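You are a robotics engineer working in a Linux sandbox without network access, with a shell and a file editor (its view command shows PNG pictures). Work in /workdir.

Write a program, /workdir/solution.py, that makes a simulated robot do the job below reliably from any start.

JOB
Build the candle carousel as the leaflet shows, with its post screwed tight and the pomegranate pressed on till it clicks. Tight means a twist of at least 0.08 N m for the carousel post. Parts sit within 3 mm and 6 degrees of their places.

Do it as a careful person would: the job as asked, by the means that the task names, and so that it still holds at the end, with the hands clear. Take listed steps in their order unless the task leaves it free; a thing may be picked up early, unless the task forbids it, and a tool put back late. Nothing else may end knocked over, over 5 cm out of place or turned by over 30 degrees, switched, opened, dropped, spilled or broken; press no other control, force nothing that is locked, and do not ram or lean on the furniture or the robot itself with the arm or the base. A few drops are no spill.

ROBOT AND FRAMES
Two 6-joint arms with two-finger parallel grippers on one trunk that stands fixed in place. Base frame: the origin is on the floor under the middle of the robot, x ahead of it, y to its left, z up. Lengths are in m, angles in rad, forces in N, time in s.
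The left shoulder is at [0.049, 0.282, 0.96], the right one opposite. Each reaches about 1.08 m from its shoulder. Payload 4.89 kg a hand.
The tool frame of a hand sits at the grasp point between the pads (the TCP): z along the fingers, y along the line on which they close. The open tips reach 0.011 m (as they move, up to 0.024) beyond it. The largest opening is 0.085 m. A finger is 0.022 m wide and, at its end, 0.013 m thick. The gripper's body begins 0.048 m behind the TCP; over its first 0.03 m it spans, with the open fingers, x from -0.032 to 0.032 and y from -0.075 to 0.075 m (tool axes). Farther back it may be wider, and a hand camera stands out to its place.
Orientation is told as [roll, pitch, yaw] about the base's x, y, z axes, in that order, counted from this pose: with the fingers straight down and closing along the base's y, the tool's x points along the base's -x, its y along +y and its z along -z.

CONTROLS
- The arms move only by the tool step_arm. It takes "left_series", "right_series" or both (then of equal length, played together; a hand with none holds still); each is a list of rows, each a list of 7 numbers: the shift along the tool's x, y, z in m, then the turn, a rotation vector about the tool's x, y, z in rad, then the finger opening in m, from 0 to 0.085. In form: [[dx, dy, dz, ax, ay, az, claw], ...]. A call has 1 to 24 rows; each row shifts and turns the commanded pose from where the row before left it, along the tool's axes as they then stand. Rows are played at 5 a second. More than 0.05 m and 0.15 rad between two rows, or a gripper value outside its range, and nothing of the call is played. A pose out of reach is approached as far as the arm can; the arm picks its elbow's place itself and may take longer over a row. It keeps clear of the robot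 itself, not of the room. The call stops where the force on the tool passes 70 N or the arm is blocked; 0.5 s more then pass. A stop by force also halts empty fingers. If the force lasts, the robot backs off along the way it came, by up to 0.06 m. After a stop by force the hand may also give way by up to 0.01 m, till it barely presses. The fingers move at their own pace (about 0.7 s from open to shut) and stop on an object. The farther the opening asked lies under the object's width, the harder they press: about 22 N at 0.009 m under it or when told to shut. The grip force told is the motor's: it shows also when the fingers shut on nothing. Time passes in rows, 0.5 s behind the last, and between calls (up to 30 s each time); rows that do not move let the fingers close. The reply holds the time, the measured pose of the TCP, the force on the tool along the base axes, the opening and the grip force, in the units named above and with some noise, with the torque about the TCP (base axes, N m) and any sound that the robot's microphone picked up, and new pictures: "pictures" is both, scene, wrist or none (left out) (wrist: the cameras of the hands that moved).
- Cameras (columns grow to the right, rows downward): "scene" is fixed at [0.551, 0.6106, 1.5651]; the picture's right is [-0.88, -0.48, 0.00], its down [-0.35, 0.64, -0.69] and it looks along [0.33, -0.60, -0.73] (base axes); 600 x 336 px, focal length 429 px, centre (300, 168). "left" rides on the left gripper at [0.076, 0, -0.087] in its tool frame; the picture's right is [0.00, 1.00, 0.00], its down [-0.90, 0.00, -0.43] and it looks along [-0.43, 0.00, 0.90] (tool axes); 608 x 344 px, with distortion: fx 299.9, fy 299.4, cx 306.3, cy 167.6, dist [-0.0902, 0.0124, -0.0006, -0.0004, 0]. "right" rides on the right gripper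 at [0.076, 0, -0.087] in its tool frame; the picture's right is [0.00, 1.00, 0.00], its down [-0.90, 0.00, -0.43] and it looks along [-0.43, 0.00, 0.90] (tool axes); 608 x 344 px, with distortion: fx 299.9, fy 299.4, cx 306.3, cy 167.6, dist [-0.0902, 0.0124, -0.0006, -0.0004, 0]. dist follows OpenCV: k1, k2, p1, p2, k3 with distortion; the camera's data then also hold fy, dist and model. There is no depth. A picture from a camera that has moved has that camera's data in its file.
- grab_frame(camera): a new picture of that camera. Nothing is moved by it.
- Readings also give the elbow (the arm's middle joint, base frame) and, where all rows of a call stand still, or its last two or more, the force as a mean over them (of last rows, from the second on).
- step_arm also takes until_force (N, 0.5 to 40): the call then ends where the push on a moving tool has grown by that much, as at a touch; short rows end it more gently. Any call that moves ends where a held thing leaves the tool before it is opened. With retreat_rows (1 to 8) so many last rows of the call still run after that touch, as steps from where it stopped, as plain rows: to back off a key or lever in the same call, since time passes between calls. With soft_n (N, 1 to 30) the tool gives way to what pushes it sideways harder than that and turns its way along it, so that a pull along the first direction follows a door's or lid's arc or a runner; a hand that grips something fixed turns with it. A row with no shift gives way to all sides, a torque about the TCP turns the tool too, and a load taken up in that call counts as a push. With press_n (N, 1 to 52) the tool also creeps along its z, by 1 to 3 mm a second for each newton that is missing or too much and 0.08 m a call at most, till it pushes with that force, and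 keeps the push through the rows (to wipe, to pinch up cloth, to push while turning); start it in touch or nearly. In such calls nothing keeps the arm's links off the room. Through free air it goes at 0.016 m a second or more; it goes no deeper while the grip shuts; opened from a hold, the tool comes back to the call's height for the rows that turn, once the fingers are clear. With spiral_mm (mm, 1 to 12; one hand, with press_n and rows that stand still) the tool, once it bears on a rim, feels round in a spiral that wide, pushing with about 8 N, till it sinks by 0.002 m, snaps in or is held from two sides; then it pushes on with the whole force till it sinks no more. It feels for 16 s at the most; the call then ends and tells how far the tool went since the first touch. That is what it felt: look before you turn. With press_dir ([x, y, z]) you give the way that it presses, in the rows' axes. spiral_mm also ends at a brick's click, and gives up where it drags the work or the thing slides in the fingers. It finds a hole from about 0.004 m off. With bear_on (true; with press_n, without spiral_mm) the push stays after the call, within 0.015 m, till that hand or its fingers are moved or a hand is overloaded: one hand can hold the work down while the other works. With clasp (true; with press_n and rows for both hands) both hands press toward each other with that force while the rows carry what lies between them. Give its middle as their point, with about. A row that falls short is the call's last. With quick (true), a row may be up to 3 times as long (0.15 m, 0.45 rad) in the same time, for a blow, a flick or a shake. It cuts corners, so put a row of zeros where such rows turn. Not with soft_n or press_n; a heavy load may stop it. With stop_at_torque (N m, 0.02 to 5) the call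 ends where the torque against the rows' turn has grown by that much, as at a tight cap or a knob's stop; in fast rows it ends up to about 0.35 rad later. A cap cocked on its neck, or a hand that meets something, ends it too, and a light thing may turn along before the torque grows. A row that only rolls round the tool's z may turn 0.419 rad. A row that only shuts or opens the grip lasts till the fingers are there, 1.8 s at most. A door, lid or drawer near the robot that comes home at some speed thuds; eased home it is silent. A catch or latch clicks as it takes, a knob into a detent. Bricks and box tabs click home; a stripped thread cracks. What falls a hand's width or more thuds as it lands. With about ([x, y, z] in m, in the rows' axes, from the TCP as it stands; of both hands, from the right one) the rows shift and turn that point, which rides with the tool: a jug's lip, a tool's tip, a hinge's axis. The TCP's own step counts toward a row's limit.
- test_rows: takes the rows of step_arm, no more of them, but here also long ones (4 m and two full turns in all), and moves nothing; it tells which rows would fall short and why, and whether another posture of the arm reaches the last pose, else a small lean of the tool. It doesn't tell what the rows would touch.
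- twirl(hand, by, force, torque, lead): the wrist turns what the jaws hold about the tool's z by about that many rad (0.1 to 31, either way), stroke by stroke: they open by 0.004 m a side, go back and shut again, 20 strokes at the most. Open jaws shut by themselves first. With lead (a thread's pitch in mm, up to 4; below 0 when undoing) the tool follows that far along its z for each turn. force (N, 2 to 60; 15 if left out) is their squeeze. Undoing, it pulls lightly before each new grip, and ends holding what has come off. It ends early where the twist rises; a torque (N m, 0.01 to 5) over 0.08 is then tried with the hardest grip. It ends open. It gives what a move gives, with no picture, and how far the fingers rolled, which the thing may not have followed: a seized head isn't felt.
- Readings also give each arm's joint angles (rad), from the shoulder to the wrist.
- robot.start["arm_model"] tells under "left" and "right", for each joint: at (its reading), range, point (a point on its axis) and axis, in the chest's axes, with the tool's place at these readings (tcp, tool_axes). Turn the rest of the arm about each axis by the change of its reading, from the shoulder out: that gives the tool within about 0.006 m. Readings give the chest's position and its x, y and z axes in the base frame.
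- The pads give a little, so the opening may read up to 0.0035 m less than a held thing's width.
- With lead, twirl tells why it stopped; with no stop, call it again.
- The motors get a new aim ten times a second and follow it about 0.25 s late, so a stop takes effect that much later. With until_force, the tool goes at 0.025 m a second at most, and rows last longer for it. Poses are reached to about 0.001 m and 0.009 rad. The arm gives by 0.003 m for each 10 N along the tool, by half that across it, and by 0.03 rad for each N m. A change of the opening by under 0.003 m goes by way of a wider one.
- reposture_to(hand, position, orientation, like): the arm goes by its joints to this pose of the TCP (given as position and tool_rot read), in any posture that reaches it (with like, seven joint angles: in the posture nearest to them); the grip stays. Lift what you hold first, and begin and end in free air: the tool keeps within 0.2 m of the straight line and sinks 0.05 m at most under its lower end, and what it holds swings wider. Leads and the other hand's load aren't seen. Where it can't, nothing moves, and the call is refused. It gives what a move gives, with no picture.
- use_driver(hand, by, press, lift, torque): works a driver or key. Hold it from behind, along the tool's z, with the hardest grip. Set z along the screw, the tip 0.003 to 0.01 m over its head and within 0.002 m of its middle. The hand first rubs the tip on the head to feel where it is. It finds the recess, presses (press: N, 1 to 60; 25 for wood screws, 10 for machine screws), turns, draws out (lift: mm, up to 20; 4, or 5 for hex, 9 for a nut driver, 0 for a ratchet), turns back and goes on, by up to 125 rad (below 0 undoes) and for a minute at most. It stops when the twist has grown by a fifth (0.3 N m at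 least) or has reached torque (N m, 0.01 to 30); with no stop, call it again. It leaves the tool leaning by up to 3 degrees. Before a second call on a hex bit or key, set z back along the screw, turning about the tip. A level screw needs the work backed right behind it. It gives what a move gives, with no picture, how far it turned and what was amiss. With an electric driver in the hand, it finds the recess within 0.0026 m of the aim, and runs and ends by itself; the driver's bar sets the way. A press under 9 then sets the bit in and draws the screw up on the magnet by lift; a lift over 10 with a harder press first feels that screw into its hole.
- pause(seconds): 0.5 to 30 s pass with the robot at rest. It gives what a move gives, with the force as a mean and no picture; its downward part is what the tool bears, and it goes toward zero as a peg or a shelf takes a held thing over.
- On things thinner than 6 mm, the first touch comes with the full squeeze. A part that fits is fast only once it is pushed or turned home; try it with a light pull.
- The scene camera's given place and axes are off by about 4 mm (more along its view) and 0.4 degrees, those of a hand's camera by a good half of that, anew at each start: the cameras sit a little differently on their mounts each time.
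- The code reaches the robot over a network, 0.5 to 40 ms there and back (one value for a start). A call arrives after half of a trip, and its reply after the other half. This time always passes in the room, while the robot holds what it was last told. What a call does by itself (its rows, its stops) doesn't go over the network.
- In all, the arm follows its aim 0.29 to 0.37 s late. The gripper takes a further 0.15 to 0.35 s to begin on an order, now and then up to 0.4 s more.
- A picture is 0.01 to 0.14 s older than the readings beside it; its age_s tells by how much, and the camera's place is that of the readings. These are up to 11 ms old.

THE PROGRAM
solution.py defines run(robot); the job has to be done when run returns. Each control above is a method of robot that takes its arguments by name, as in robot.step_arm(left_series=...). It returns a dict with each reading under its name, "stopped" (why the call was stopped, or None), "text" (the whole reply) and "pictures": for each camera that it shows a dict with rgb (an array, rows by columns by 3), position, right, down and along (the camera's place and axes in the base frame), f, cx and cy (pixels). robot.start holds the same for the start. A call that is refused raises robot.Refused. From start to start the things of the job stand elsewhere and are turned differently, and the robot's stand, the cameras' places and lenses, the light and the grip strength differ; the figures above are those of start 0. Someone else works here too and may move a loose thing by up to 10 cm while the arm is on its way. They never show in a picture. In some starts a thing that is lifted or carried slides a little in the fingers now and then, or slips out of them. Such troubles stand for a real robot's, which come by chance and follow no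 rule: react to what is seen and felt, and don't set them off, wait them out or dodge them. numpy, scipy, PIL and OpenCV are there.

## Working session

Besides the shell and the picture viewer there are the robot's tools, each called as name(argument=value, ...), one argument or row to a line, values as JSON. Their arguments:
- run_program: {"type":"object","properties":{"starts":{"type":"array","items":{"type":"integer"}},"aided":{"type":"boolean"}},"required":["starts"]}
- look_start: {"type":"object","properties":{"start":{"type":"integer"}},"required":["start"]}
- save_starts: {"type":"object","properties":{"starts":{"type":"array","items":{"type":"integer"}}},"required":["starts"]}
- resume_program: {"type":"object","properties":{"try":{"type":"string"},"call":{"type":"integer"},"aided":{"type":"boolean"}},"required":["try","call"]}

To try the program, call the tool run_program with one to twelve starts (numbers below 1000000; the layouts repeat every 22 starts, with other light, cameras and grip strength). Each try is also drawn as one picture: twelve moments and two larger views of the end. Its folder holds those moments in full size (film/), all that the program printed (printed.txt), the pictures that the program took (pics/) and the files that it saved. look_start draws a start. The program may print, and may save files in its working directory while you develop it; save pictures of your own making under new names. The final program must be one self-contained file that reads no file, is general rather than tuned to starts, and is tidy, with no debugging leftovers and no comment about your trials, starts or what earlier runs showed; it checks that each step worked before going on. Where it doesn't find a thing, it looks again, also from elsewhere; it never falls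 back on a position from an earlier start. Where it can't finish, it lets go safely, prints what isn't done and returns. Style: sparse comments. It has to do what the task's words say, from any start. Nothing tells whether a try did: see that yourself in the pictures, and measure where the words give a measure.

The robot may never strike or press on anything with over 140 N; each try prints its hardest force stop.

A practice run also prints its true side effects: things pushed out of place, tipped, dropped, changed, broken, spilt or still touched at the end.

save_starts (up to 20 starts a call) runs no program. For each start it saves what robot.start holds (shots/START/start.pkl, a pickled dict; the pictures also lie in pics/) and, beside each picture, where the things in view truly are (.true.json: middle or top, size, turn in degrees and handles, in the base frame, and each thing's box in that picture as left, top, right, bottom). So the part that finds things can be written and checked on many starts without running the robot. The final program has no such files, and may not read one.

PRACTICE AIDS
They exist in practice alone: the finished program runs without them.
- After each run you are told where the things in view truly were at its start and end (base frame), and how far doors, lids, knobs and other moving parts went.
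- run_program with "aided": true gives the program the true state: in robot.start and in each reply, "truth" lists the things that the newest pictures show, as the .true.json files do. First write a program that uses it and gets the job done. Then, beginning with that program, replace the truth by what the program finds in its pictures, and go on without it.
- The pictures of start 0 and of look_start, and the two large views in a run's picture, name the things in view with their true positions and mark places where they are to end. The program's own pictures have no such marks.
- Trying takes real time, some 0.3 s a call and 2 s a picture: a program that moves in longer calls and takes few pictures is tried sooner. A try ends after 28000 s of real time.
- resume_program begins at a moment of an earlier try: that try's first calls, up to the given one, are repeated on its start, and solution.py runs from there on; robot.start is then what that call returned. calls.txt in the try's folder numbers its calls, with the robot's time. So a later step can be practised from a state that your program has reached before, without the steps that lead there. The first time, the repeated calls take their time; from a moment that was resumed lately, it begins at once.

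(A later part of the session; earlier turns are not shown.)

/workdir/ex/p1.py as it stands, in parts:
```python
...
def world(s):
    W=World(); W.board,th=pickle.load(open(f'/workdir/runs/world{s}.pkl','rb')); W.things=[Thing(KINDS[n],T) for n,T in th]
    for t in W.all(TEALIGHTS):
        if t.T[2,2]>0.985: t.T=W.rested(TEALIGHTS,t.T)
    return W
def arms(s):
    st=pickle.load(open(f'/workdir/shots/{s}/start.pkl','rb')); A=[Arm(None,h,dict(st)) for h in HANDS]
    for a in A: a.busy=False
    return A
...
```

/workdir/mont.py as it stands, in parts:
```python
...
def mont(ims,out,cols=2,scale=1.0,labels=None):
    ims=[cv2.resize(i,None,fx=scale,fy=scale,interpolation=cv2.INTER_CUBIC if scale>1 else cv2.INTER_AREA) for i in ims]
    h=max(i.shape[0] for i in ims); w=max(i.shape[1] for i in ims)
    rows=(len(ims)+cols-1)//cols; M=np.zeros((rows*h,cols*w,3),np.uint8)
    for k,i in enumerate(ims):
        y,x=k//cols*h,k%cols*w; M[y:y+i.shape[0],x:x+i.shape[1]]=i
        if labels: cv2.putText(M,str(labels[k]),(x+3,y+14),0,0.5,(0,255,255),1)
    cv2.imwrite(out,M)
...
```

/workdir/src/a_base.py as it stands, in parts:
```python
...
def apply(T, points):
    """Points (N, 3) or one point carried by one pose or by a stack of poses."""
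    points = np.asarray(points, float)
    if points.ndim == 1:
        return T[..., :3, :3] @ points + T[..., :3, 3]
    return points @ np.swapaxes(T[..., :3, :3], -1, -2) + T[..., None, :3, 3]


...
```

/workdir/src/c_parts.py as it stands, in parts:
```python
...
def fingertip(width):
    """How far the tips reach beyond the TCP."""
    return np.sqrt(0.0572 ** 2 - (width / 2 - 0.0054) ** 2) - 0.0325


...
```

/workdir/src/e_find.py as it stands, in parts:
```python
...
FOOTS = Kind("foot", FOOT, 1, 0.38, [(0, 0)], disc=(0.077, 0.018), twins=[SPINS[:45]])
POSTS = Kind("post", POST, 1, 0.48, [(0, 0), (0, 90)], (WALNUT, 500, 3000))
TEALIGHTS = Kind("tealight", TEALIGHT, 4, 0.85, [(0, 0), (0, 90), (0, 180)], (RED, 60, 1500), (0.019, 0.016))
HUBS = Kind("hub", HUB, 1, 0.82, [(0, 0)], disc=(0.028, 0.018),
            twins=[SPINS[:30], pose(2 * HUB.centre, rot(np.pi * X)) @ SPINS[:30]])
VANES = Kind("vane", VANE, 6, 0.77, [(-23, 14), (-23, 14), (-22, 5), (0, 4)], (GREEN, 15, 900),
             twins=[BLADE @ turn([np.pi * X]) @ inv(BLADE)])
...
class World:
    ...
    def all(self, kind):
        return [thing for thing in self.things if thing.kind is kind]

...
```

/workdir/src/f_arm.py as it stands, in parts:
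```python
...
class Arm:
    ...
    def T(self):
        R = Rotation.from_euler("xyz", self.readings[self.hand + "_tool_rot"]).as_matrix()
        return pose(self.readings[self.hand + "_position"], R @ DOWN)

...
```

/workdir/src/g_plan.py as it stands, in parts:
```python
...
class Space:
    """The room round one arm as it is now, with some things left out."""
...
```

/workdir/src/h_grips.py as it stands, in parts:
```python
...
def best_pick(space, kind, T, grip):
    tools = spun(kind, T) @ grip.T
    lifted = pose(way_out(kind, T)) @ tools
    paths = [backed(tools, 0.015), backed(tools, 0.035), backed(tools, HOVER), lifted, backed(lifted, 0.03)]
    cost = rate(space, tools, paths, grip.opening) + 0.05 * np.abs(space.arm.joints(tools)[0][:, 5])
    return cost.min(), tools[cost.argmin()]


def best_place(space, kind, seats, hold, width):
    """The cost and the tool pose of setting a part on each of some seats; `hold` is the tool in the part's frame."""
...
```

```bash
cd /workdir; cat src/f_arm.py src/g_plan.py src/h_grips.py
```

```text
# ---------------------------------------------------------------- arms

UPPER_ARM, FOREARM, OFFSET, WRIST, TOOL = 0.425, 0.392, 0.134, 0.1, 0.242
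LINK_RADIUS = 0.058
DOWN = np.diag([-1.0, 1.0, -1.0])


def heading(angle):
    return np.stack([np.cos(angle), np.sin(angle), 0 * angle], -1)


class Trouble(Exception):
    """A step didn't go as planned; the text says what was seen or felt."""


class Arm:
    def __init__(self, robot, hand, readings):
        self.robot, self.hand, self.readings = robot, hand, readings
        self.side = 1 if hand == "left" else -1
        chest = pose(readings["chest position"], np.array(readings["chest axes"]).T)
        self.base = apply(chest, readings["arm_model"][hand]["point"][0])
        self.rest = pose(self.base + (0.38, -self.side * OFFSET, 0.12), DOWN)
        self.aim = self.T
        self.claw = OPEN
        self.camera = CAMERA
        self.held = None
        self.busy = True
        self.heard = ""

    @property
    def T(self):
        R = Rotation.from_euler("xyz", self.readings[self.hand + "_tool_rot"]).as_matrix()
        return pose(self.readings[self.hand + "_position"], R @ DOWN)

    @property
    def width(self):
        return self.readings[self.hand + "_gripper_width"]

    @property
    def force(self):
        return np.array(self.readings[self.hand + "_contact_force"])

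    def joints(self, T):
        """Joint angles for tool poses, and their room to the limits (below 0: out of reach, from 1: ample)."""
        x, z = T[..., :3, 0], T[..., :3, 2]
        wrist = T[..., :3, 3] - TOOL * z - self.base
        swing = np.arctan2(wrist[..., 1], wrist[..., 0]) + self.side * np.arcsin(
            OFFSET / np.maximum(np.hypot(wrist[..., 0], wrist[..., 1]), OFFSET))
        u, v = heading(swing), heading(swing + np.pi / 2)
        a = unit(np.cross(z, v))
        ahead, up = dot(wrist - WRIST * a, u), (wrist - WRIST * a)[..., 2]
        reach = np.hypot(ahead, up)
        elbow = np.arccos(np.clip((reach ** 2 - UPPER_ARM ** 2 - FOREARM ** 2) / (2 * UPPER_ARM * FOREARM), -1, 1))
        shoulder = np.arctan2(ahead, up) - np.arctan2(FOREARM * np.sin(elbow), UPPER_ARM + FOREARM * np.cos(elbow))
        pitch, lean = np.arctan2(-a[..., 2], dot(a, u)), np.arcsin(np.clip(dot(z, v), -1, 1))
        roll = np.arctan2(dot(x, np.cross(z, a)), -dot(x, a))
        room = np.min([(0.808 - reach) / 0.03, (reach - 0.22) / 0.05, (3.0 - np.abs(roll)) / 0.25,
                       (1.2 - np.abs(lean)) / 0.3, (1.5 - np.abs(pitch)) / 0.3], axis=0)
        return np.stack([swing, shoulder, elbow, pitch, lean, roll], -1), room

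    def skeleton(self, q):
        """Tool poses for joint angles, with the centres of balls that fill forearm and wrist."""
        swing, shoulder, elbow, pitch, lean, roll = np.moveaxis(q[..., None], -2, 0)
        u, v = heading(swing[..., 0]), heading(swing[..., 0] + np.pi / 2)
        bend = self.base + UPPER_ARM * (np.sin(shoulder) * u + np.cos(shoulder) * Z)
        end = bend + FOREARM * (np.sin(shoulder + elbow) * u + np.cos(shoulder + elbow) * Z)
        a = np.cos(pitch) * u - np.sin(pitch) * Z
        z = np.cos(lean) * np.cross(v, a) + np.sin(lean) * v
        x = np.sin(roll) * np.cross(z, a) - np.cos(roll) * a
        inner = end - self.side * OFFSET * v
        wrist = inner + WRIST * a
        balls = [*np.linspace(bend, end, 7), (end + inner) / 2, inner, (inner + wrist) / 2, wrist]
        return pose(wrist + TOOL * z, np.stack([x, np.cross(z, x), z], -1)), np.stack(balls, -2)

    def note(self, reply):
        self.readings.update(reply)
        self.heard += "".join(line for line in reply["text"].splitlines() if line.startswith("heard"))
        return reply

    def play(self, poses, picture=False, **options):
        """Plays one row for each pose; tells why it was stopped, or None."""
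        steps = inv(np.array([self.aim, *poses[:-1]])) @ np.array(poses)
        rows = [[*map(float, step[:3, 3]), *map(float, rotvec(step[:3, :3])), float(self.claw)] for step in steps]
        for first in range(0, len(rows), 24):
            if picture and first + 24 >= len(rows):
                options["pictures"] = "wrist"
            reply = self.note(self.robot.step_arm(**{self.hand + "_series": rows[first:first + 24]}, **options))
            if reply["stopped"]:
                self.aim = self.T
                return reply["stopped"]
        self.aim = poses[-1]
        return None

    def line(self, T, step=0.02, start=None):
        start = self.aim if start is None else start
        distance, angle = gap(start, T)
        count = int(max(distance / step, angle / 0.1)) + 1
        return list(blend(start, T, np.arange(1, count + 1) / count))

    def go(self, poses, picture=False, **options):
        stopped = self.play(poses, picture, **options)
        distance, angle = gap(self.T, self.aim)
        if stopped or distance > 0.008 or angle > 0.05:
            self.aim = self.T
            raise Trouble(f"the {self.hand} hand didn't get there: {stopped or 'it fell short'}")

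    def settle(self, T, within, axis=Z, tries=6):
        """Corrects the pose till the tool is on the line through T along `axis`."""
        for _ in range(tries):
            if np.linalg.norm(np.cross(self.T[:3, 3] - T[:3, 3], axis)) < within and gap(self.T, T)[1] < 0.012:
                break
            self.aim = self.T
            if gap(self.T, T)[1] < 0.012:
                T = pose(T[:3, 3], self.T[:3, :3])
            self.go(self.line(T))
        self.aim = self.T

    def feel(self, shift, force, step=0.004):
        """Moves straight by `shift` till the push has grown by `force`; tells whether it touched."""
        stopped = self.play(self.line(pose(shift) @ self.aim, step), until_force=force)
        if stopped and "as much as was asked" not in stopped:
            raise Trouble(stopped)
        return bool(stopped)

    def set_claw(self, width):
        self.claw = float(np.clip(width, 0, OPEN))
        self.play([self.aim] * 2)

    def view(self):
        """The picture that came with the last move."""
        cover = [(gripper(round(self.width / MM)), self.T)]
        return View(self.readings["pictures"][self.hand], self.T @ self.camera, cover)

    def look(self, poses=()):
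        last = poses[-1] if len(poses) else self.aim
        self.go([*poses, last, last], picture=True)
        return self.view()

    def calibrate(self, pictures):
        """Finds the camera's true seat from where its pictures show the open fingers."""
        views = [View(picture, CAMERA) for picture in pictures]
        T, _, share, _ = fit(gripper(85.2, 5.1), np.eye(4), views, (), spread(0.003, 0.003), (14, 10, 6, 3, 2, 2))
        if share > 0.6:
            self.camera = inv(T) @ CAMERA @ PAD_BIAS
        return share > 0.6

# ---------------------------------------------------------------- planning

HOVER = 0.055


def raised(T, height):
    return pose(np.multiply.outer(height, Z)) @ T


def backed(T, distance):
    return T @ pose(np.multiply.outer(distance, -Z))


class Space:
    """The room round one arm as it is now, with some things left out."""

    def __init__(self, world, arm, other, without=()):
        self.world, self.arm = world, arm
        clouds = [apply(t.T, t.kind.cloud) for t in world.things if t not in without and t.held is None]
        self.points = np.vstack([apply(world.board, FIXTURE_CLOUD), *clouds])
        self.tree = cKDTree(self.points)
        T, balls = other.skeleton(other.joints(other.T if other.busy else other.rest)[0])
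        self.other = np.vstack([balls, apply(T, np.outer((0, -0.08, -0.16), Z))])

    def room_gap(self, points):
        local = apply(inv(self.world.board), points)
        walls = np.minimum(BACK_WALL - local[..., 0], local[..., 1] - SIDE_WALL)
        return np.minimum(points[..., 2] - self.world.floor(points), walls).min(-1)

    def clearance(self, T, claw, load=None, cap=0.02):
        """Free distance round hand, arm and load at each pose; below 0 where it touches or can't reach."""
        q, room = self.arm.joints(T)
        least = np.full(len(T), -1.0)
        T, q = T[room > 0], q[room > 0]
        if len(T):
            hand, balls = gripper(round(claw / MM)), self.arm.skeleton(q)[1]
            gaps = [hand.clearance(T, self.points, cap), self.room_gap(apply(T, hand.corners)),
                    self.tree.query(balls, distance_upper_bound=0.1)[0].min(1) - LINK_RADIUS - 0.005,
                    self.room_gap(balls) - LINK_RADIUS]
            own = np.concatenate([balls, apply(T, np.outer((0, -0.08, -0.16), Z))], 1)
            gaps.append(np.linalg.norm(own[:, :, None] - self.other, axis=-1).min((1, 2)) - 0.19)
            if load:
                shape, inside = load
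                gaps += [shape.clearance(T @ inside, self.points, cap), self.room_gap(apply(T @ inside, shape.corners))]
            least[room > 0] = np.min(gaps, axis=0)
        return least

    def leg(self, a, b, fine=1):
        """Poses along the straight way between two sets of joint angles."""
        T = self.arm.skeleton(np.linspace(a, b, 9))[0]
        steps = np.array([gap(A, B) for A, B in zip(T, T[1:])]) / (0.046, 0.14)
        return self.arm.skeleton(np.linspace(a, b, fine * (int(8 * steps.max()) + 1) + 1))[0][1:]

    def route(self, goal, claw, load=None):
        """Rows of poses from the arm's aim to the goal that keep clear of everything, or None."""
        ends = np.array([self.arm.aim, goal])
        slack = self.clearance(ends, claw, load)
        inward = unit((self.arm.base - ends[:, :3, 3]) * (1, 1, 0))
        ways = []
        for T, direction in zip(ends, inward):
            shifts = [up * Z + back * direction for up in (0.04, 0.09, 0.15, 0.22, 0.29) for back in (0, 0.07, 0.16)
                      if T[2, 3] + up < 1.14]
            vias = pose(np.reshape(shifts, (-1, 3))) @ T
            vias = vias[self.clearance(vias, claw, load) > 0.019] if len(vias) else vias
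            ways.append([[], *[[q] for q in self.arm.joints(vias)[0]]])
        first, last = self.arm.joints(ends)[0]
        middles = [[]] + [[np.r_[(first[0] + last[0]) / 2, shoulder, elbow, 0, 0, (first[5] + last[5]) / 2]]
                          for shoulder, elbow in ((0.25, 1.55), (-0.2, 1.9))]
        chains = [np.array([first, *a, *m, *b, last]) for a in ways[0] for b in ways[1] for m in middles]
        pace = np.array([16, 16, 12, 7, 7, 7])
        known = {}

        def free(a, b):
            key = a.tobytes() + b.tobytes()
            if key not in known:
                T = self.leg(a, b, 3)
                away = np.linalg.norm(T[:, None, :3, 3] - ends[:, :3, 3], axis=-1)
                need = np.minimum((np.minimum(slack, 0.8 * slack) - 0.001 + 0.25 * away).min(1), 0.018)
                known[key] = all((self.clearance(T[k::3], claw, load) > need[k::3]).all() for k in (2, 0, 1))
            return known[key]

        for chain in sorted(chains, key=lambda c: (np.linalg.norm(np.diff(c, axis=0) * pace, axis=1) + 1).sum()):
            if all(free(a, b) for a, b in zip(chain, chain[1:])):
                legs = [self.leg(a, b) for a, b in zip(chain, chain[1:])]
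                return [T for leg in legs for T in (*leg, leg[-1])][:-1]
        return None

    def viewpoints(self, point, distance, cover):
        """Tool poses from which the hand's camera has a clear sight of a point, handiest first."""
        R = np.array([rot(yaw * Z) @ DOWN @ rot(pitch * Y) for yaw in circle(12) for pitch in (0.3, 0, -0.3, -0.6)])
        sight = R @ CAMERA[:3, :3] @ unit((0, -0.2, 1))
        T = pose(point - distance * sight - R @ CAMERA[:3, 3], R)
        q, room = self.arm.joints(T)
        cost = np.abs(q - self.arm.joints(self.arm.aim)[0]).max(1) + 3 * (1 + sight[:, 2]) - np.minimum(room, 1)
        for k in np.argsort(cost):
            eye = point - distance * sight[k]
            if self.clearance(T[k:k + 1], self.arm.claw)[0] > 0.019 and not any(
                    shape.cast(apply(inv(P), eye), sight[k:k + 1] @ P[:3, :3])[0] < distance - 0.04 for shape, P in cover):
                yield T[k]


# ---------------------------------------------------------------- grips and seats

OVERHAND = rot(np.pi * X)


class Grip:
    """The tool's pose in a part's frame, with the pads' ends `depth` beyond `point` (all given in mm)."""

    def __init__(self, point, R, width, cost=0.0, depth=5, aside=0, margin=7):
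        self.width, self.opening, self.cost = width * MM, (width + 2 * margin) * MM, cost
        self.T = pose(np.multiply(point, MM) - R @ (aside * MM, 0, fingertip(self.width) - depth * MM), R)

    def clears(self, kind):
        """Whether the open hand gets to the grip past the part itself."""
        poses = backed(self.T, np.array([0, 0.006, 0.012, 0.03]))
        return gripper(round(self.opening / MM)).clearance(poses, kind.cloud, 0.002).min() > 0.0008


def round_grips(width, lowest, pitches):
    for pitch in np.radians(pitches):
        aside = -5 * np.sign(pitch) * (abs(pitch) > 0.3)
        height = lowest + 5 * np.cos(pitch) + (11 - abs(aside)) * abs(np.sin(pitch))
        yield Grip((0, 0, height), OVERHAND @ rot(pitch * Y), width, 0.5 * pitch ** 2, aside=aside)


def tab_grips():
    for x, pitch, flip in itertools.product((23, 30), np.radians((-30, -15, 0, 15, 30, 45)), (0, 1)):
        for z in range(8, 18):
            R = rot(flip * np.pi * Z) @ OVERHAND @ rot(pitch * Y)
            grip = Grip((x, 0, z), R, 2.5, pitch ** 2 + 1.5 * flip + 0.03 * z, margin=5)
            if grip.clears(VANES) and apply(grip.T, gripper(3).corners)[:, 2].min() > 0.003:
                yield grip
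                break


TEALIGHTS.grips = list(round_grips(38, 6.5, (-30, -20, -10, 0, 10, 20, 30, 45, 60)))
HUBS.grips = list(round_grips(55.5, 4, (-30, -15, 0, 15, 30, 45, 60)))
FINIALS.grips = [Grip((0, 0, 33.7), OVERHAND @ rot(pitch * Y), 27, 0.6 * (pitch + 0.3) ** 2, depth=8)
                 for pitch in np.radians((-60, -45, -30, -15, 0, 15, 30, 45, 60))]
POSTS.grips = [Grip((0, 0, 110), OVERHAND @ rot(pitch * Y), 16, pitch ** 2 + 0.1 * (14 - depth), depth, margin=10)
               for pitch, depth in zip(np.radians((-30, -15, 0, 15, 30, -60, -45, 45, 60)), (14,) * 5 + (5,) * 4)]
VANES.grips = list(tab_grips())

# How far each part goes into or over its seat.
ENTRY = {POSTS: 0.0106, TEALIGHTS: 0.006, HUBS: 0.0314, VANES: 0.0128, FINIALS: 0.0104}
COLLAR = 0.125
SEATS = {POSTS: pose([(0, 0, 0)]), TEALIGHTS: pose(RINGS), HUBS: pose([COLLAR * Z]), FINIALS: pose([0.146 * Z]),
         VANES: pose(0.018 * Z, rot(circle(6)[:, None] * Z))}


def spun(kind, T):
    """The poses that are as good as T for a part of this kind."""
    return T @ turn(circle(1 if kind is VANES else 24)[:, None] * Z)


def rate(space, T, paths, claw, load=None, budget=np.inf):
    """The cost of working at each of a stack of tool poses and on the ways that lead there."""
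    room = np.min([space.arm.joints(P)[1] for P in (T, *paths)], axis=0)
    cost = np.where(room > 0.1, 2 * (1 - np.minimum(room, 1)) ** 2 + 0.5 * (1 + T[:, 2, 2]), np.inf)
    least = np.full(len(T), 0.015)
    for P in (T, *paths):
        alive = (cost < budget) & (least > 0.0015)
        least[alive] = np.minimum(least[alive], space.clearance(P[alive], claw, load, 0.015))
    return np.where((least > 0.0015) & (cost < budget), cost + 0.012 / np.maximum(least, 1e-4) - 0.8, np.inf)


def way_out(kind, T):
    """The shift that frees a part from where it lies."""
    return {POSTS: 0.032, VANES: 0.016}.get(kind, 0.008) * T[:3, 2] if T[2, 2] > 0.98 else 0.008 * Z


def best_pick(space, kind, T, grip):
    tools = spun(kind, T) @ grip.T
    lifted = pose(way_out(kind, T)) @ tools
    paths = [backed(tools, 0.015), backed(tools, 0.035), backed(tools, HOVER), lifted, backed(lifted, 0.03)]
    cost = rate(space, tools, paths, grip.opening) + 0.05 * np.abs(space.arm.joints(tools)[0][:, 5])
    return cost.min(), tools[cost.argmin()]


def best_place(space, kind, seats, hold, width):
    """The cost and the tool pose of setting a part on each of some seats; `hold` is the tool in the part's frame."""
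    tools = np.array([spun(kind, seat) @ hold for seat in seats])
    T = tools.reshape(-1, 4, 4)
    paths = [raised(T, ENTRY[kind]), raised(T, ENTRY[kind] + 0.03), backed(T, 0.02), backed(T, HOVER)]
    cost = rate(space, T, paths, width + 0.006) + 0.05 * np.abs(space.arm.joints(T)[0][:, 5])
    cost = cost.reshape(len(seats), -1)
    return cost.min(1), tools[np.arange(len(seats)), cost.argmin(1)]
```

```bash
cd /workdir; cat ex/dev.py ex/fake.py ex/s1.py ex/t1.py ex/p1.py truth.py mont.py
```

```text
import sys,pickle,glob,time,json,os
os.environ.setdefault('OPENBLAS_NUM_THREADS','1')
sys.path.insert(0,'/workdir')
for _f in sorted(glob.glob('/workdir/src/[a-y]_*.py')): exec(compile(open(_f).read(),_f,'exec'))
from mont import mont
np.set_printoptions(precision=3,suppress=True,linewidth=170)
def given(pic):
    u,_,v=np.linalg.svd(np.array([pic[k] for k in ("right","down","along")]).T); return pose(pic["position"],u@v)
def toolpose(read,h): return pose(read[h+'_position'],Rotation.from_euler('xyz',read[h+'_tool_rot']).as_matrix()@np.diag([-1.,1,-1]))
def dots(im,view,shape,T,zoom=1,org=(0,0),cover=(),reach=2,size=16,step=3.0):
    m=match_edges(view,shape,T,reach,cover,step)
    if m:
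        P=view.project(apply(T,m['points'])); r=misfit(m,apply(T,m['points']))
        for p,w,e in zip(P,m['weight'],r):
            cv2.circle(im,tuple((((p-org+0.5)*zoom-0.5)*16).round().astype(int)),size,(255,0,0) if w<0.15 else (0,255,255) if abs(e)>0.6 else (0,255,0),-1,cv2.LINE_AA,4)
def full(view,zoom=1): return cv2.resize(view.rgb[...,::-1].astype(np.uint8),None,fx=zoom,fy=zoom,interpolation=cv2.INTER_CUBIC)
def draw(view,shape,T,size=170,zoom=3,cover=(),reach=2):
    c=view.project(apply(T,shape.centre)); org=(c-size/2).round()
    im=cv2.resize(cv2.getRectSubPix(view.rgb[...,::-1].astype(np.uint8),(size,size),tuple(org+(size-1)/2)),None,fx=zoom,fy=zoom,interpolation=cv2.INTER_CUBIC)
    dots(im,view,shape,T,zoom,org,cover,reach); return im
def wire(im,view,shape,T,zoom=1,col=(0,255,0)):
    o=apply(inv(T),view.eye); e,t=shape.outline(o,0.003); a,b=shape.corners[e.T]; P=apply(T,a+t*(b-a))
    P=P[((P-view.eye)@view.T[:3,2])>0.01]
    for p in view.project(P):
        if abs(p).max()<2000: cv2.circle(im,tuple(((p+0.5)*zoom).astype(int)),1,col,-1)
def padmount(pics):
    V=[View(p,CAMERA) for p in pics]
    T,c,q,n=fit(gripper(85.2,5.1),np.eye(4),V,(),spread(0.003,0.003),(14,10,6,3,2,2))
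    return inv(T)@CAMERA@PAD_BIAS,q
def load(run):
    L=pickle.load(open(f'/workdir/runs/{run}/log.pkl','rb')); return L
class Fake:
    class Refused(Exception): pass
    def __init__(s,n):
        s.start=pickle.load(open(f'/workdir/shots/{n}/start.pkl','rb')); s.T={h:toolpose(s.start,h) for h in HANDS}; s.t=0; s.w={h:0.085 for h in HANDS}
    def step_arm(s,left_series=None,right_series=None,**k):
        o=dict(stopped=None,text='',pictures=s.start['pictures'])
        for h,rows in (('left',left_series),('right',right_series)):
            for r in rows or []:
                assert np.linalg.norm(r[:3])<=0.05 and np.linalg.norm(r[3:6])<=0.15,r
                s.T[h]=s.T[h]@pose(r[:3],rot(r[3:6])); s.t+=0.2
            o[h+'_position']=list(s.T[h][:3,3]); o[h+'_tool_rot']=list(Rotation.from_matrix(s.T[h][:3,:3]@DOWN).as_euler('xyz'))
            if rows: print(h,len(rows),s.T[h][:3,3],np.round(o[h+'_tool_rot'],2))
        s.t+=0.5; return o
import pickle
def run(robot):
    R=dict(robot.start); A=[Arm(robot,h,R) for h in HANDS]; log=[]
    def keep(a): log.append(dict(cam=a.hand,pic=R['pictures'][a.hand],read={k:v for k,v in R.items() if k not in('pictures','text')}))
    for a in A: a.calibrate([R['pictures'][a.hand]]); keep(a)
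    V=[a.view() for a in A]; W=World(); W.find_board(V); W.find_leaflet(V)
    W.things+=[Thing(POSTS,W.board@pose((0.11,0,0)))]
    for a,o in (A[::-1],A):
        S=Space(W,a,o)
        for f,l in ((-0.07,0.3),(0.15,0.31),(0.15,0.1),(-0.07,0.1)):
            p=apply(W.board,(f,l*a.side,0))
            for T in S.viewpoints(p,0.36,W.cover()):
                r=S.route(T,OPEN)
                if r: break
            else: print('no view',a.hand,f,l); continue
            a.look(r); keep(a)
        a.go(S.route(a.rest,OPEN)); a.busy=False
    pickle.dump(log,open('log.pkl','wb'))
from dev import *
import truth
def survey(s): return pickle.load(open(glob.glob(f'/workdir/runs/01[234]_start{s}/log.pkl')[0],'rb'))
def views_of(L):
    cams={}
    for e in L[:2]:
        cams[e['cam']],q=padmount([x['pic'] for x in L if x['cam']==e['cam']])
    V=[]
    for e in L:
        T=toolpose(e['read'],e['cam'])
        V.append(View(e['pic'],T@cams[e['cam']],[(gripper(round(e['read'][e['cam']+'_gripper_width']/MM)),T)]))
    return V
NAME={'carousel post':'post','melon vane':'vane','pomegranate finial':'pomegranate','red tealight':'tealight','slotted wooden hub':'hub'}
def tname(t):
    n=t['name']
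    return NAME.get(n,'foot' if n.startswith('marble') else None)
def report(W,s,verbose=True):
    tr=[t for t in truth.things(s) if tname(t)]
    used=set()
    for th in W.things:
        if th.kind is LEAFLETS: continue
        c=th.centre
        if th.kind is TEALIGHTS: c=apply(th.T,(0,0,0.012))
        if th.kind is FOOTS: c=apply(th.T,(0,0,-0.004))
        if th.kind is FOOTS and not any(tname(t)=='foot' for t in tr): continue
        cand=[(np.linalg.norm(np.array(t['centre'])-c),k) for k,t in enumerate(tr) if tname(t)==th.kind.name]
        d,k=min(cand) if cand else (9,None)
        tilt=np.degrees(between(th.T[:3,2],Z)); yaw=np.degrees(np.arctan2(th.T[1,0],th.T[0,0]))
        ok=d<0.01
        if ok: used.add(k)
        if verbose or not ok or abs(tilt-tr[k]['tilt'])>(3 if th.kind is not TEALIGHTS else 4) or th.merit<0.72: print('  %-11s'%th.kind.name,c,'err',(c-tr[k]['centre'])*1000 if ok else 'NONE','tilt %.0f/%s yaw %.0f/%s'%(tilt,tr[k]['tilt'] if ok else '',yaw,tr[k]['yaw'] if ok else ''),'merit %.2f'%getattr(th,'merit',-1))
    for k,t in enumerate(tr):
        if k not in used: print('  MISSED',t['name'],t['centre'],t['yaw'],t['tilt'])
if __name__=='__main__':
  for s in map(int,sys.argv[1:]):
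    L=survey(s); t0=time.process_time(); V=views_of(L); pass
    W=World(); W.find_board(V); W.find_leaflet(V)
    W.admit(W.test(POSTS,W.board@pose((0.11,0,0)),V[2:]))
    for kinds in ([FOOTS],[VANES],[TEALIGHTS,FINIALS],[HUBS],[POSTS]):
        W.search(kinds,V)
    print('start',s,'%.0fs'%(time.process_time()-t0),end=';'); pickle.dump((W.board,[(t.kind.name,t.T) for t in W.things]),open(f'/workdir/runs/world{s}.pkl','wb'))
    report(W,s,len(sys.argv)==2)
    ims=[]
    for v in V[2:]:
        im=full(v)
        for th in W.things: wire(im,v,th.shape,th.T)
        ims.append(im)
    mont(ims,'/workdir/v.png',2)
from dev import *
KINDS={k.name:k for k in (FOOTS,POSTS,TEALIGHTS,HUBS,VANES,FINIALS,LEAFLETS)}
def world(s):
    W=World(); W.board,th=pickle.load(open(f'/workdir/runs/world{s}.pkl','rb')); W.things=[Thing(KINDS[n],T) for n,T in th]
    for t in W.all(TEALIGHTS):
        if t.T[2,2]>0.985: t.T=W.rested(TEALIGHTS,t.T)
    return W
def arms(s):
    st=pickle.load(open(f'/workdir/shots/{s}/start.pkl','rb')); A=[Arm(None,h,dict(st)) for h in HANDS]
    for a in A: a.busy=False
    return A
def plan(W,A,t,seats):
    out=[]
    for a,o in (A,A[::-1]):
        S=Space(W,a,o,[t]); P=Space(W,a,o,[t]+W.all(FOOTS)+W.all(HUBS)*(t.kind is VANES))
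        for g in t.kind.grips:
            c,T=best_pick(S,t.kind,t.T,g)
            if c<np.inf:
                d,U=best_place(P,t.kind,seats,g.T,g.width)
                out+=[(c+e+g.cost,c,e,k,a.hand,g,T,U[k]) for k,e in enumerate(d) if e<np.inf]
    return min(out,key=itemgetter(0)) if out else None
if __name__=='__main__':
  print(len(VANES.grips),[(np.round(apply(g.T,(0,0,fingertip(g.width)))*1000)[[0,2]].tolist(),round(g.cost,1)) for g in VANES.grips[::2]])
  for s in map(int,sys.argv[1:]):
    W=world(s); A=arms(s); t0=time.process_time(); print('\nL',s,end=': ')
    for kind in (POSTS,TEALIGHTS,HUBS,VANES,FINIALS):
        base=W.all(HUBS if kind is VANES else FOOTS)[0].T; seats=list(base@SEATS[kind])
        for t in sorted(W.all(kind),key=lambda t:np.linalg.norm(t.centre-base[:3,3])):
            r=plan(W,A,t,seats)
            if r:
                print('%s%s %.1f/%.1f/%.1f'%(kind.name[:2],r[4][0].upper(),r[1],r[5].cost,r[2]) if r[0]>2 else kind.name[:2]+r[4][0].upper(),end=' ')
            else: print('[NONE',kind.name,t.centre,'yaw %.0f tilt %.0f]'%(np.degrees(np.arctan2(t.T[1,0],t.T[0,0])),np.degrees(between(t.T[:3,2],Z))),end=' ')
            t.T=seats.pop(r[3] if r else 0)
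    print('%.0fs'%(time.process_time()-t0),end='',flush=True)
import json,sys,pickle
def things(s):
    out=[]
    for c in ['scene','left','right']:
        for t in json.load(open(f'/workdir/shots/{s}/pics/000_{c}.true.json'))['things']:
            if not any(t['name']==o['name'] and t['centre']==o['centre'] for o in out): out.append(t)
    return sorted(out,key=lambda t:t['name'])
if __name__=='__main__':
  for s in map(int,sys.argv[1:]):
    st=pickle.load(open(f'/workdir/shots/{s}/start.pkl','rb'))
    print('START',s,st['left_position'],st['left_tool_rot'],st['right_position'],st['right_tool_rot'],st['chest position'])
    for t in things(s): print('  ',t['name'][:12],t['centre'],t['yaw'],t['tilt'],t['size'] if s==0 else '', {k:v for k,v in t.items() if k not in('name','centre','yaw','tilt','size','box','foot_top_z')} or '')
import sys,cv2,numpy as np
def mont(ims,out,cols=2,scale=1.0,labels=None):
    ims=[cv2.resize(i,None,fx=scale,fy=scale,interpolation=cv2.INTER_CUBIC if scale>1 else cv2.INTER_AREA) for i in ims]
    h=max(i.shape[0] for i in ims); w=max(i.shape[1] for i in ims)
    rows=(len(ims)+cols-1)//cols; M=np.zeros((rows*h,cols*w,3),np.uint8)
    for k,i in enumerate(ims):
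        y,x=k//cols*h,k%cols*w; M[y:y+i.shape[0],x:x+i.shape[1]]=i
        if labels: cv2.putText(M,str(labels[k]),(x+3,y+14),0,0.5,(0,255,255),1)
    cv2.imwrite(out,M)
if __name__=='__main__':
    mont([cv2.imread(f) for f in sys.argv[4:]],sys.argv[1],int(sys.argv[2]),float(sys.argv[3]),[f.split('/')[-1][:-4] for f in sys.argv[4:]])
```

```bash
cd /workdir; ls runs | tail -50; ls start0/pics; python -c "
import cv2
from mont import mont
mont([cv2.imread('start0/pics/000_%s.png'%c) for c in ('scene','left','right')],'v.png',2,1.3)"
```

```text
008_start27
009_start27
010_start27
011_start27
012_start0
012_start13
012_start15
012_start16
012_start2
012_start21
012_start7
012_start9
013_start1
013_start10
013_start3
013_start4
013_start5
013_start6
013_start8
014_start11
014_start12
014_start14
014_start17
014_start18
014_start19
014_start20
close0.pkl
close5.pkl
world0.pkl
world1.pkl
world10.pkl
world11.pkl
world12.pkl
world13.pkl
world14.pkl
world15.pkl
world16.pkl
world17.pkl
world18.pkl
world19.pkl
world2.pkl
world20.pkl
world21.pkl
world3.pkl
world4.pkl
world5.pkl
world6.pkl
world7.pkl
world8.pkl
world9.pkl
000_left.json
000_left.png
000_right.json
000_right.png
000_scene.json
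000_scene.png
```

View /workdir/v.png

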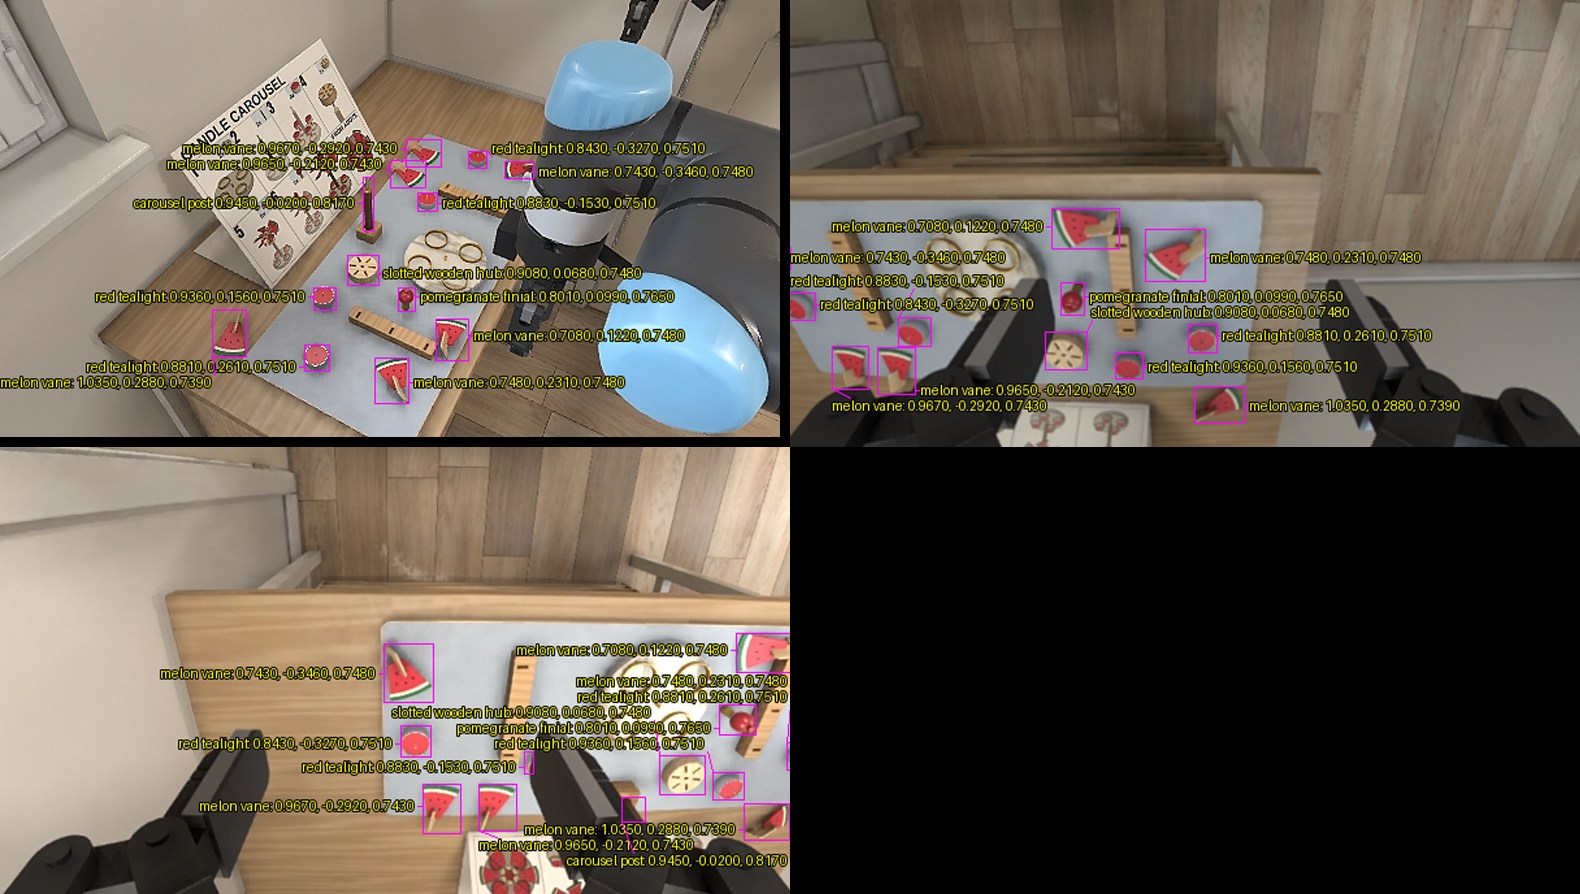

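```bash
cd /workdir/ex; cat > p2.py <<'EOF'
from p1 import *
print([(np.round(apply(g.T,(0,0,fingertip(g.width)))*1000)[[0,2]].tolist(),int(round(np.degrees(np.arctan2(g.T[0,2],-g.T[2,2])))),round(g.cost,1)) for g in VANES.grips])
for s in map(int,sys.argv[1:]):
    W=world(s); A=arms(s)
    for kind in (POSTS,TEALIGHTS,HUBS):
        for t,seat in zip(W.all(kind),W.all(FOOTS)[0].T@SEATS[kind]): t.T=seat
    seats=W.all(HUBS)[0].T@SEATS[VANES]
    print('L',s,'hub',W.all(HUBS)[0].centre)
    for t in W.all(VANES):
        line=''; ok=False
        for a,o in (A,A[::-1]):
            S=Space(W,a,o,[t]); P=Space(W,a,o,W.all(VANES)+W.all(FOOTS)+W.all(HUBS))
            pk=[best_pick(S,VANES,t.T,g)[0]<np.inf for g in VANES.grips]
            pl=[np.isfinite(best_place(P,VANES,seats,g.T,g.width)[0]).sum() for g in VANES.grips]
            line+=' '+a.hand[0]+' '+''.join(str(n) if p else '.' for p,n in zip(pk,pl))
            ok|=any(p and n for p,n in zip(pk,pl))
        print('  ' if ok else 'XX',t.centre,'yaw %4.0f roll %4.0f pitch %4.0f'%tuple(Rotation.from_matrix(t.T[:3,:3]).as_euler('xyz',degrees=True)[[2,0,1]]),line)
EOF
python p2.py 0 2 3 7 10 12 13 15 & python p2.py 16 17 18 19 20 21 > /tmp/b.txt; wait; tail -n +2 /tmp/b.txt
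```

```text
[([26.0, 9.0], 30, np.float64(2.2)), ([24.0, 9.0], 15, np.float64(2.0)), ([23.0, 11.0], 0, np.float64(0.5)), ([23.0, 11.0], 0, np.float64(2.0)), ([24.0, 9.0], 15, np.float64(0.5)), ([26.0, 9.0], 30, np.float64(0.7)), ([27.0, 11.0], 45, np.float64(1.1)), ([32.0, 12.0], 30, np.float64(2.3)), ([31.0, 11.0], 15, np.float64(2.0)), ([30.0, 12.0], 0, np.float64(0.5)), ([30.0, 12.0], 0, np.float64(2.0)), ([31.0, 11.0], 15, np.float64(0.5)), ([32.0, 12.0], 30, np.float64(0.8)), ([34.0, 13.0], 45, np.float64(1.1))]
L 0 hub [ 0.78  -0.021  0.889]
   [ 0.967 -0.292  0.743] yaw  171 roll  -22 pitch    6  l .............. r ..6......6....
   [ 0.965 -0.212  0.744] yaw  169 roll  -22 pitch    6  l .............. r ..6......6....
XX [0.708 0.122 0.748] yaw  -77 roll  -25 pitch   13  l .............. r ..............
   [ 0.743 -0.346  0.748] yaw   21 roll  -24 pitch   13  l .............. r 44664444466444
   [0.748 0.232 0.749] yaw  -46 roll  -25 pitch   13  l 44664444444444 r ..............
   [1.035 0.289 0.739] yaw  113 roll  -22 pitch   12  l ..66.....44... r ..............
L 2 hub [0.731 0.03  0.888]
   [ 0.894 -0.068  0.749] yaw  163 roll  -24 pitch   14  l .............. r .6666...6666..
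   [ 0.729 -0.277  0.749] yaw   92 roll  -24 pitch   14  l .............. r .6666..466664.
   [0.612 0.17  0.741] yaw   65 roll  -40 pitch    5  l 466664.466664. r 4....4.4....4.
XX [ 0.68  -0.184  0.748] yaw  -29 roll  -24 pitch   13  l .............. r ..............
   [0.732 0.158 0.747] yaw   11 roll  -24 pitch   13  l 46666444666644 r ..............
   [0.955 0.353 0.743] yaw  -41 roll  -26 pitch   20  l ......4......4 r ..............
L 3 hub [0.731 0.03  0.889]
   [0.791 0.281 0.748] yaw  147 roll  -24 pitch   13  l .66664..66664. r ..............
   [ 0.912 -0.25   0.744] yaw  173 roll  -23 pitch    6  l .............. r ..6......6....
   [0.679 0.348 0.748] yaw  -57 roll  -25 pitch   14  l 46666444666644 r ..............
XX [ 0.841 -0.336  0.744] yaw  125 roll  -23 pitch    6  l .............. r ..............
   [ 0.637 -0.151  0.749] yaw -103 roll   -2 pitch   15  l 46..64446..644 r 46666434666643
   [0.917 0.347 0.747] yaw   -7 roll  -24 pitch   16  l 46..6..46..6.. r ..............
L 7 hub [0.73  0.03  0.889]
   [ 0.809 -0.187  0.76 ] yaw  -90 roll   -1 pitch    4  l 4....4.4....4. r 46666434666643
   [ 0.906 -0.071  0.748] yaw -154 roll  -23 pitch   14  l .............. r ..66.....66...
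   [0.818 0.337 0.747] yaw -176 roll  -24 pitch   12  l .6666...6666.. r ..............
XX [0.867 0.238 0.749] yaw -132 roll  -25 pitch   13  l .............. r ..............
   [ 0.657 -0.219  0.743] yaw   -6 roll  -25 pitch    6  l 46666444666644 r 466664.466664.
L 10 hub [0.73  0.03  0.889]
   [0.681 0.247 0.76 ] yaw   90 roll    1 pitch    3  l 466664.4666644 r 46..64.46..643
   [0.909 0.296 0.748] yaw  164 roll  -23 pitch   12  l ..6.6....6.6.. r ..............
   [ 0.703 -0.299  0.743] yaw  103 roll  -25 pitch    5  l .............. r ..66.....66...
XX [ 0.808 -0.113  0.748] yaw  132 roll  -24 pitch   13  l .............. r ..............
   [ 0.639 -0.184  0.747] yaw   98 roll  -46 pitch    9  l .............. r 466664.466664.
   [0.811 0.247 0.759] yaw   90 roll   -1 pitch    4  l 46666444666644 r ..............
L 12 hub [ 0.73  -0.07   0.889]
   [0.883 0.278 0.748] yaw  163 roll   -7 pitch   16  l .4664...4664.. r ..............
XX [ 0.849 -0.248  0.749] yaw   57 roll  -24 pitch   14  l .............. r ..............
   [ 0.662 -0.353  0.749] yaw    7 roll  -24 pitch   13  l ..66.....66... r 46.6.4446.6.44
XX [0.813 0.081 0.749] yaw  -19 roll  -24 pitch   14  l .............. r ..............
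   [0.773 0.242 0.749] yaw  -42 roll  -26 pitch   13  l 44664434466443 r ..............
L 13 hub [0.731 0.03  0.89 ]
XX [ 0.852 -0.281  0.749] yaw  169 roll  -25 pitch   12  l .............. r ..............
   [0.742 0.267 0.748] yaw  177 roll  -24 pitch   12  l 466.64.466.64. r ..............
   [0.92  0.11  0.748] yaw  106 roll  -24 pitch   13  l 466664.466664. r 4....434....43
   [ 0.704 -0.102  0.749] yaw    9 roll  -25 pitch   13  l 46..64446..644 r 46..6..46..6..
   [ 0.752 -0.279  0.749] yaw    2 roll  -24 pitch   13  l 46..64.46..64. r 46.6...46.6...
   [0.741 0.343 0.748] yaw    2 roll  -26 pitch   13  l 4666...4666... r ..............
L 15 hub [ 0.78  -0.02   0.889]
   [ 0.794 -0.237  0.76 ] yaw  -90 roll   -1 pitch    5  l .....4......4. r .46644..46644.
   [ 0.859 -0.237  0.76 ] yaw  -90 roll   -2 pitch    5  l .............. r 44664444466444
XX [0.918 0.156 0.749] yaw -172 roll  -25 pitch   13  l .............. r ..............
   [0.68  0.156 0.744] yaw  -71 roll  -24 pitch    6  l 44664444444444 r ..............
   [ 0.724 -0.273  0.748] yaw   88 roll  -24 pitch   13  l .............. r 446644.4466444
   [0.826 0.324 0.745] yaw   95 roll  -25 pitch   20  l 44664444444444 r ..............
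L 16 hub [ 0.73  -0.07   0.889]
   [ 0.633 -0.353  0.744] yaw   48 roll  -23 pitch    6  l .............. r 46666444666644
   [0.721 0.081 0.754] yaw    5 roll    3 pitch    4  l 44664434466443 r 46666444666644
XX [0.886 0.23  0.748] yaw  -85 roll  -25 pitch   13  l .............. r ..............
   [ 0.694 -0.191  0.749] yaw    3 roll  -25 pitch   14  l 44...434.....3 r 46.....4......
   [ 0.77  -0.399  0.743] yaw   47 roll  -25 pitch    7  l .............. r 46666444666644
   [0.767 0.239 0.748] yaw   -5 roll  -25 pitch   13  l 4466...4466... r ..............
L 17 hub [0.73  0.03  0.889]
   [ 0.745 -0.187  0.76 ] yaw  -90 roll   -2 pitch    5  l .6..64..6..64. r .66664..66664.
XX [0.921 0.377 0.743] yaw -141 roll  -23 pitch    6  l .............. r ..............
   [ 0.823 -0.165  0.758] yaw   72 roll   -0 pitch   -3  l .............. r 466664.466664.
XX [ 0.745 -0.305  0.747] yaw -149 roll  -39 pitch   13  l .............. r ..............
   [0.694 0.328 0.749] yaw   18 roll  -25 pitch   14  l 46.6.4446.6.44 r ..............
   [0.811 0.247 0.76 ] yaw   90 roll   -1 pitch    4  l 46666444666644 r ..............
L 18 hub [0.731 0.03  0.89 ]
   [ 0.648 -0.177  0.749] yaw   -4 roll    3 pitch   -4  l .............. r 46666434666643
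   [0.745 0.343 0.748] yaw -157 roll  -24 pitch   13  l 466664.466664. r ..............
   [0.653 0.162 0.748] yaw -100 roll  -24 pitch   13  l 46.664446.6644 r ...6......6...
   [ 0.861 -0.167  0.749] yaw   50 roll  -24 pitch   13  l .............. r 46666434666643
XX [0.971 0.357 0.743] yaw -130 roll  -38 pitch    7  l .............. r ..............
   [ 0.989 -0.239  0.741] yaw  122 roll  -23 pitch   13  l .............. r .6666...6666..
L 19 hub [ 0.731 -0.021  0.889]
   [ 0.68  -0.237  0.759] yaw  -90 roll   -1 pitch    4  l 355542.35..52. r 555554.555554.
   [0.746 0.101 0.748] yaw -177 roll  -24 pitch   12  l .5..4...5..5.. r .5..5...5..5..
   [ 0.706 -0.321  0.749] yaw  178 roll  -25 pitch   12  l .............. r 5.55.425.55.42
XX [ 0.85  -0.087  0.749] yaw  -97 roll  -24 pitch   14  l .............. r ..............
   [0.815 0.27  0.748] yaw   97 roll  -23 pitch   12  l 35554223555522 r ..............
   [ 0.814 -0.247  0.755] yaw   62 roll    8 pitch    2  l .............. r 555554.555554.
L 20 hub [ 0.73  -0.02   0.889]
   [ 0.809 -0.237  0.761] yaw  -90 roll   -1 pitch    5  l .............. r 46666444666644
   [ 0.907 -0.195  0.748] yaw  146 roll  -25 pitch   13  l .............. r 466664.466664.
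   [ 0.8   -0.362  0.744] yaw   14 roll  -24 pitch    5  l .............. r 46666444666644
XX [0.909 0.343 0.744] yaw -111 roll  -24 pitch    6  l .............. r ..............
   [0.625 0.123 0.743] yaw   52 roll  -23 pitch    6  l 46666434666644 r 4....444....44
   [0.854 0.104 0.748] yaw -165 roll  -24 pitch   13  l .........66... r ..6......6....
L 21 hub [ 0.708 -0.099  0.889]
   [0.565 0.065 0.76 ] yaw  135 roll    0 pitch    4  l .46643..46643. r .66666..66666.
   [0.47  0.119 0.748] yaw  -82 roll  -24 pitch   13  l 34664323466433 r ..66.....66...
   [0.611 0.111 0.759] yaw  135 roll   -1 pitch    4  l 34664323466433 r 66666646666664
   [ 0.916 -0.196  0.76 ] yaw  -45 roll   -1 pitch    4  l .............. r 666666.666666.
XX [ 0.976 -0.25   0.749] yaw -133 roll  -25 pitch   13  l .............. r ..............
   [ 0.85  -0.308  0.749] yaw  -13 roll  -24 pitch   13  l .............. r 66666..66666..
```

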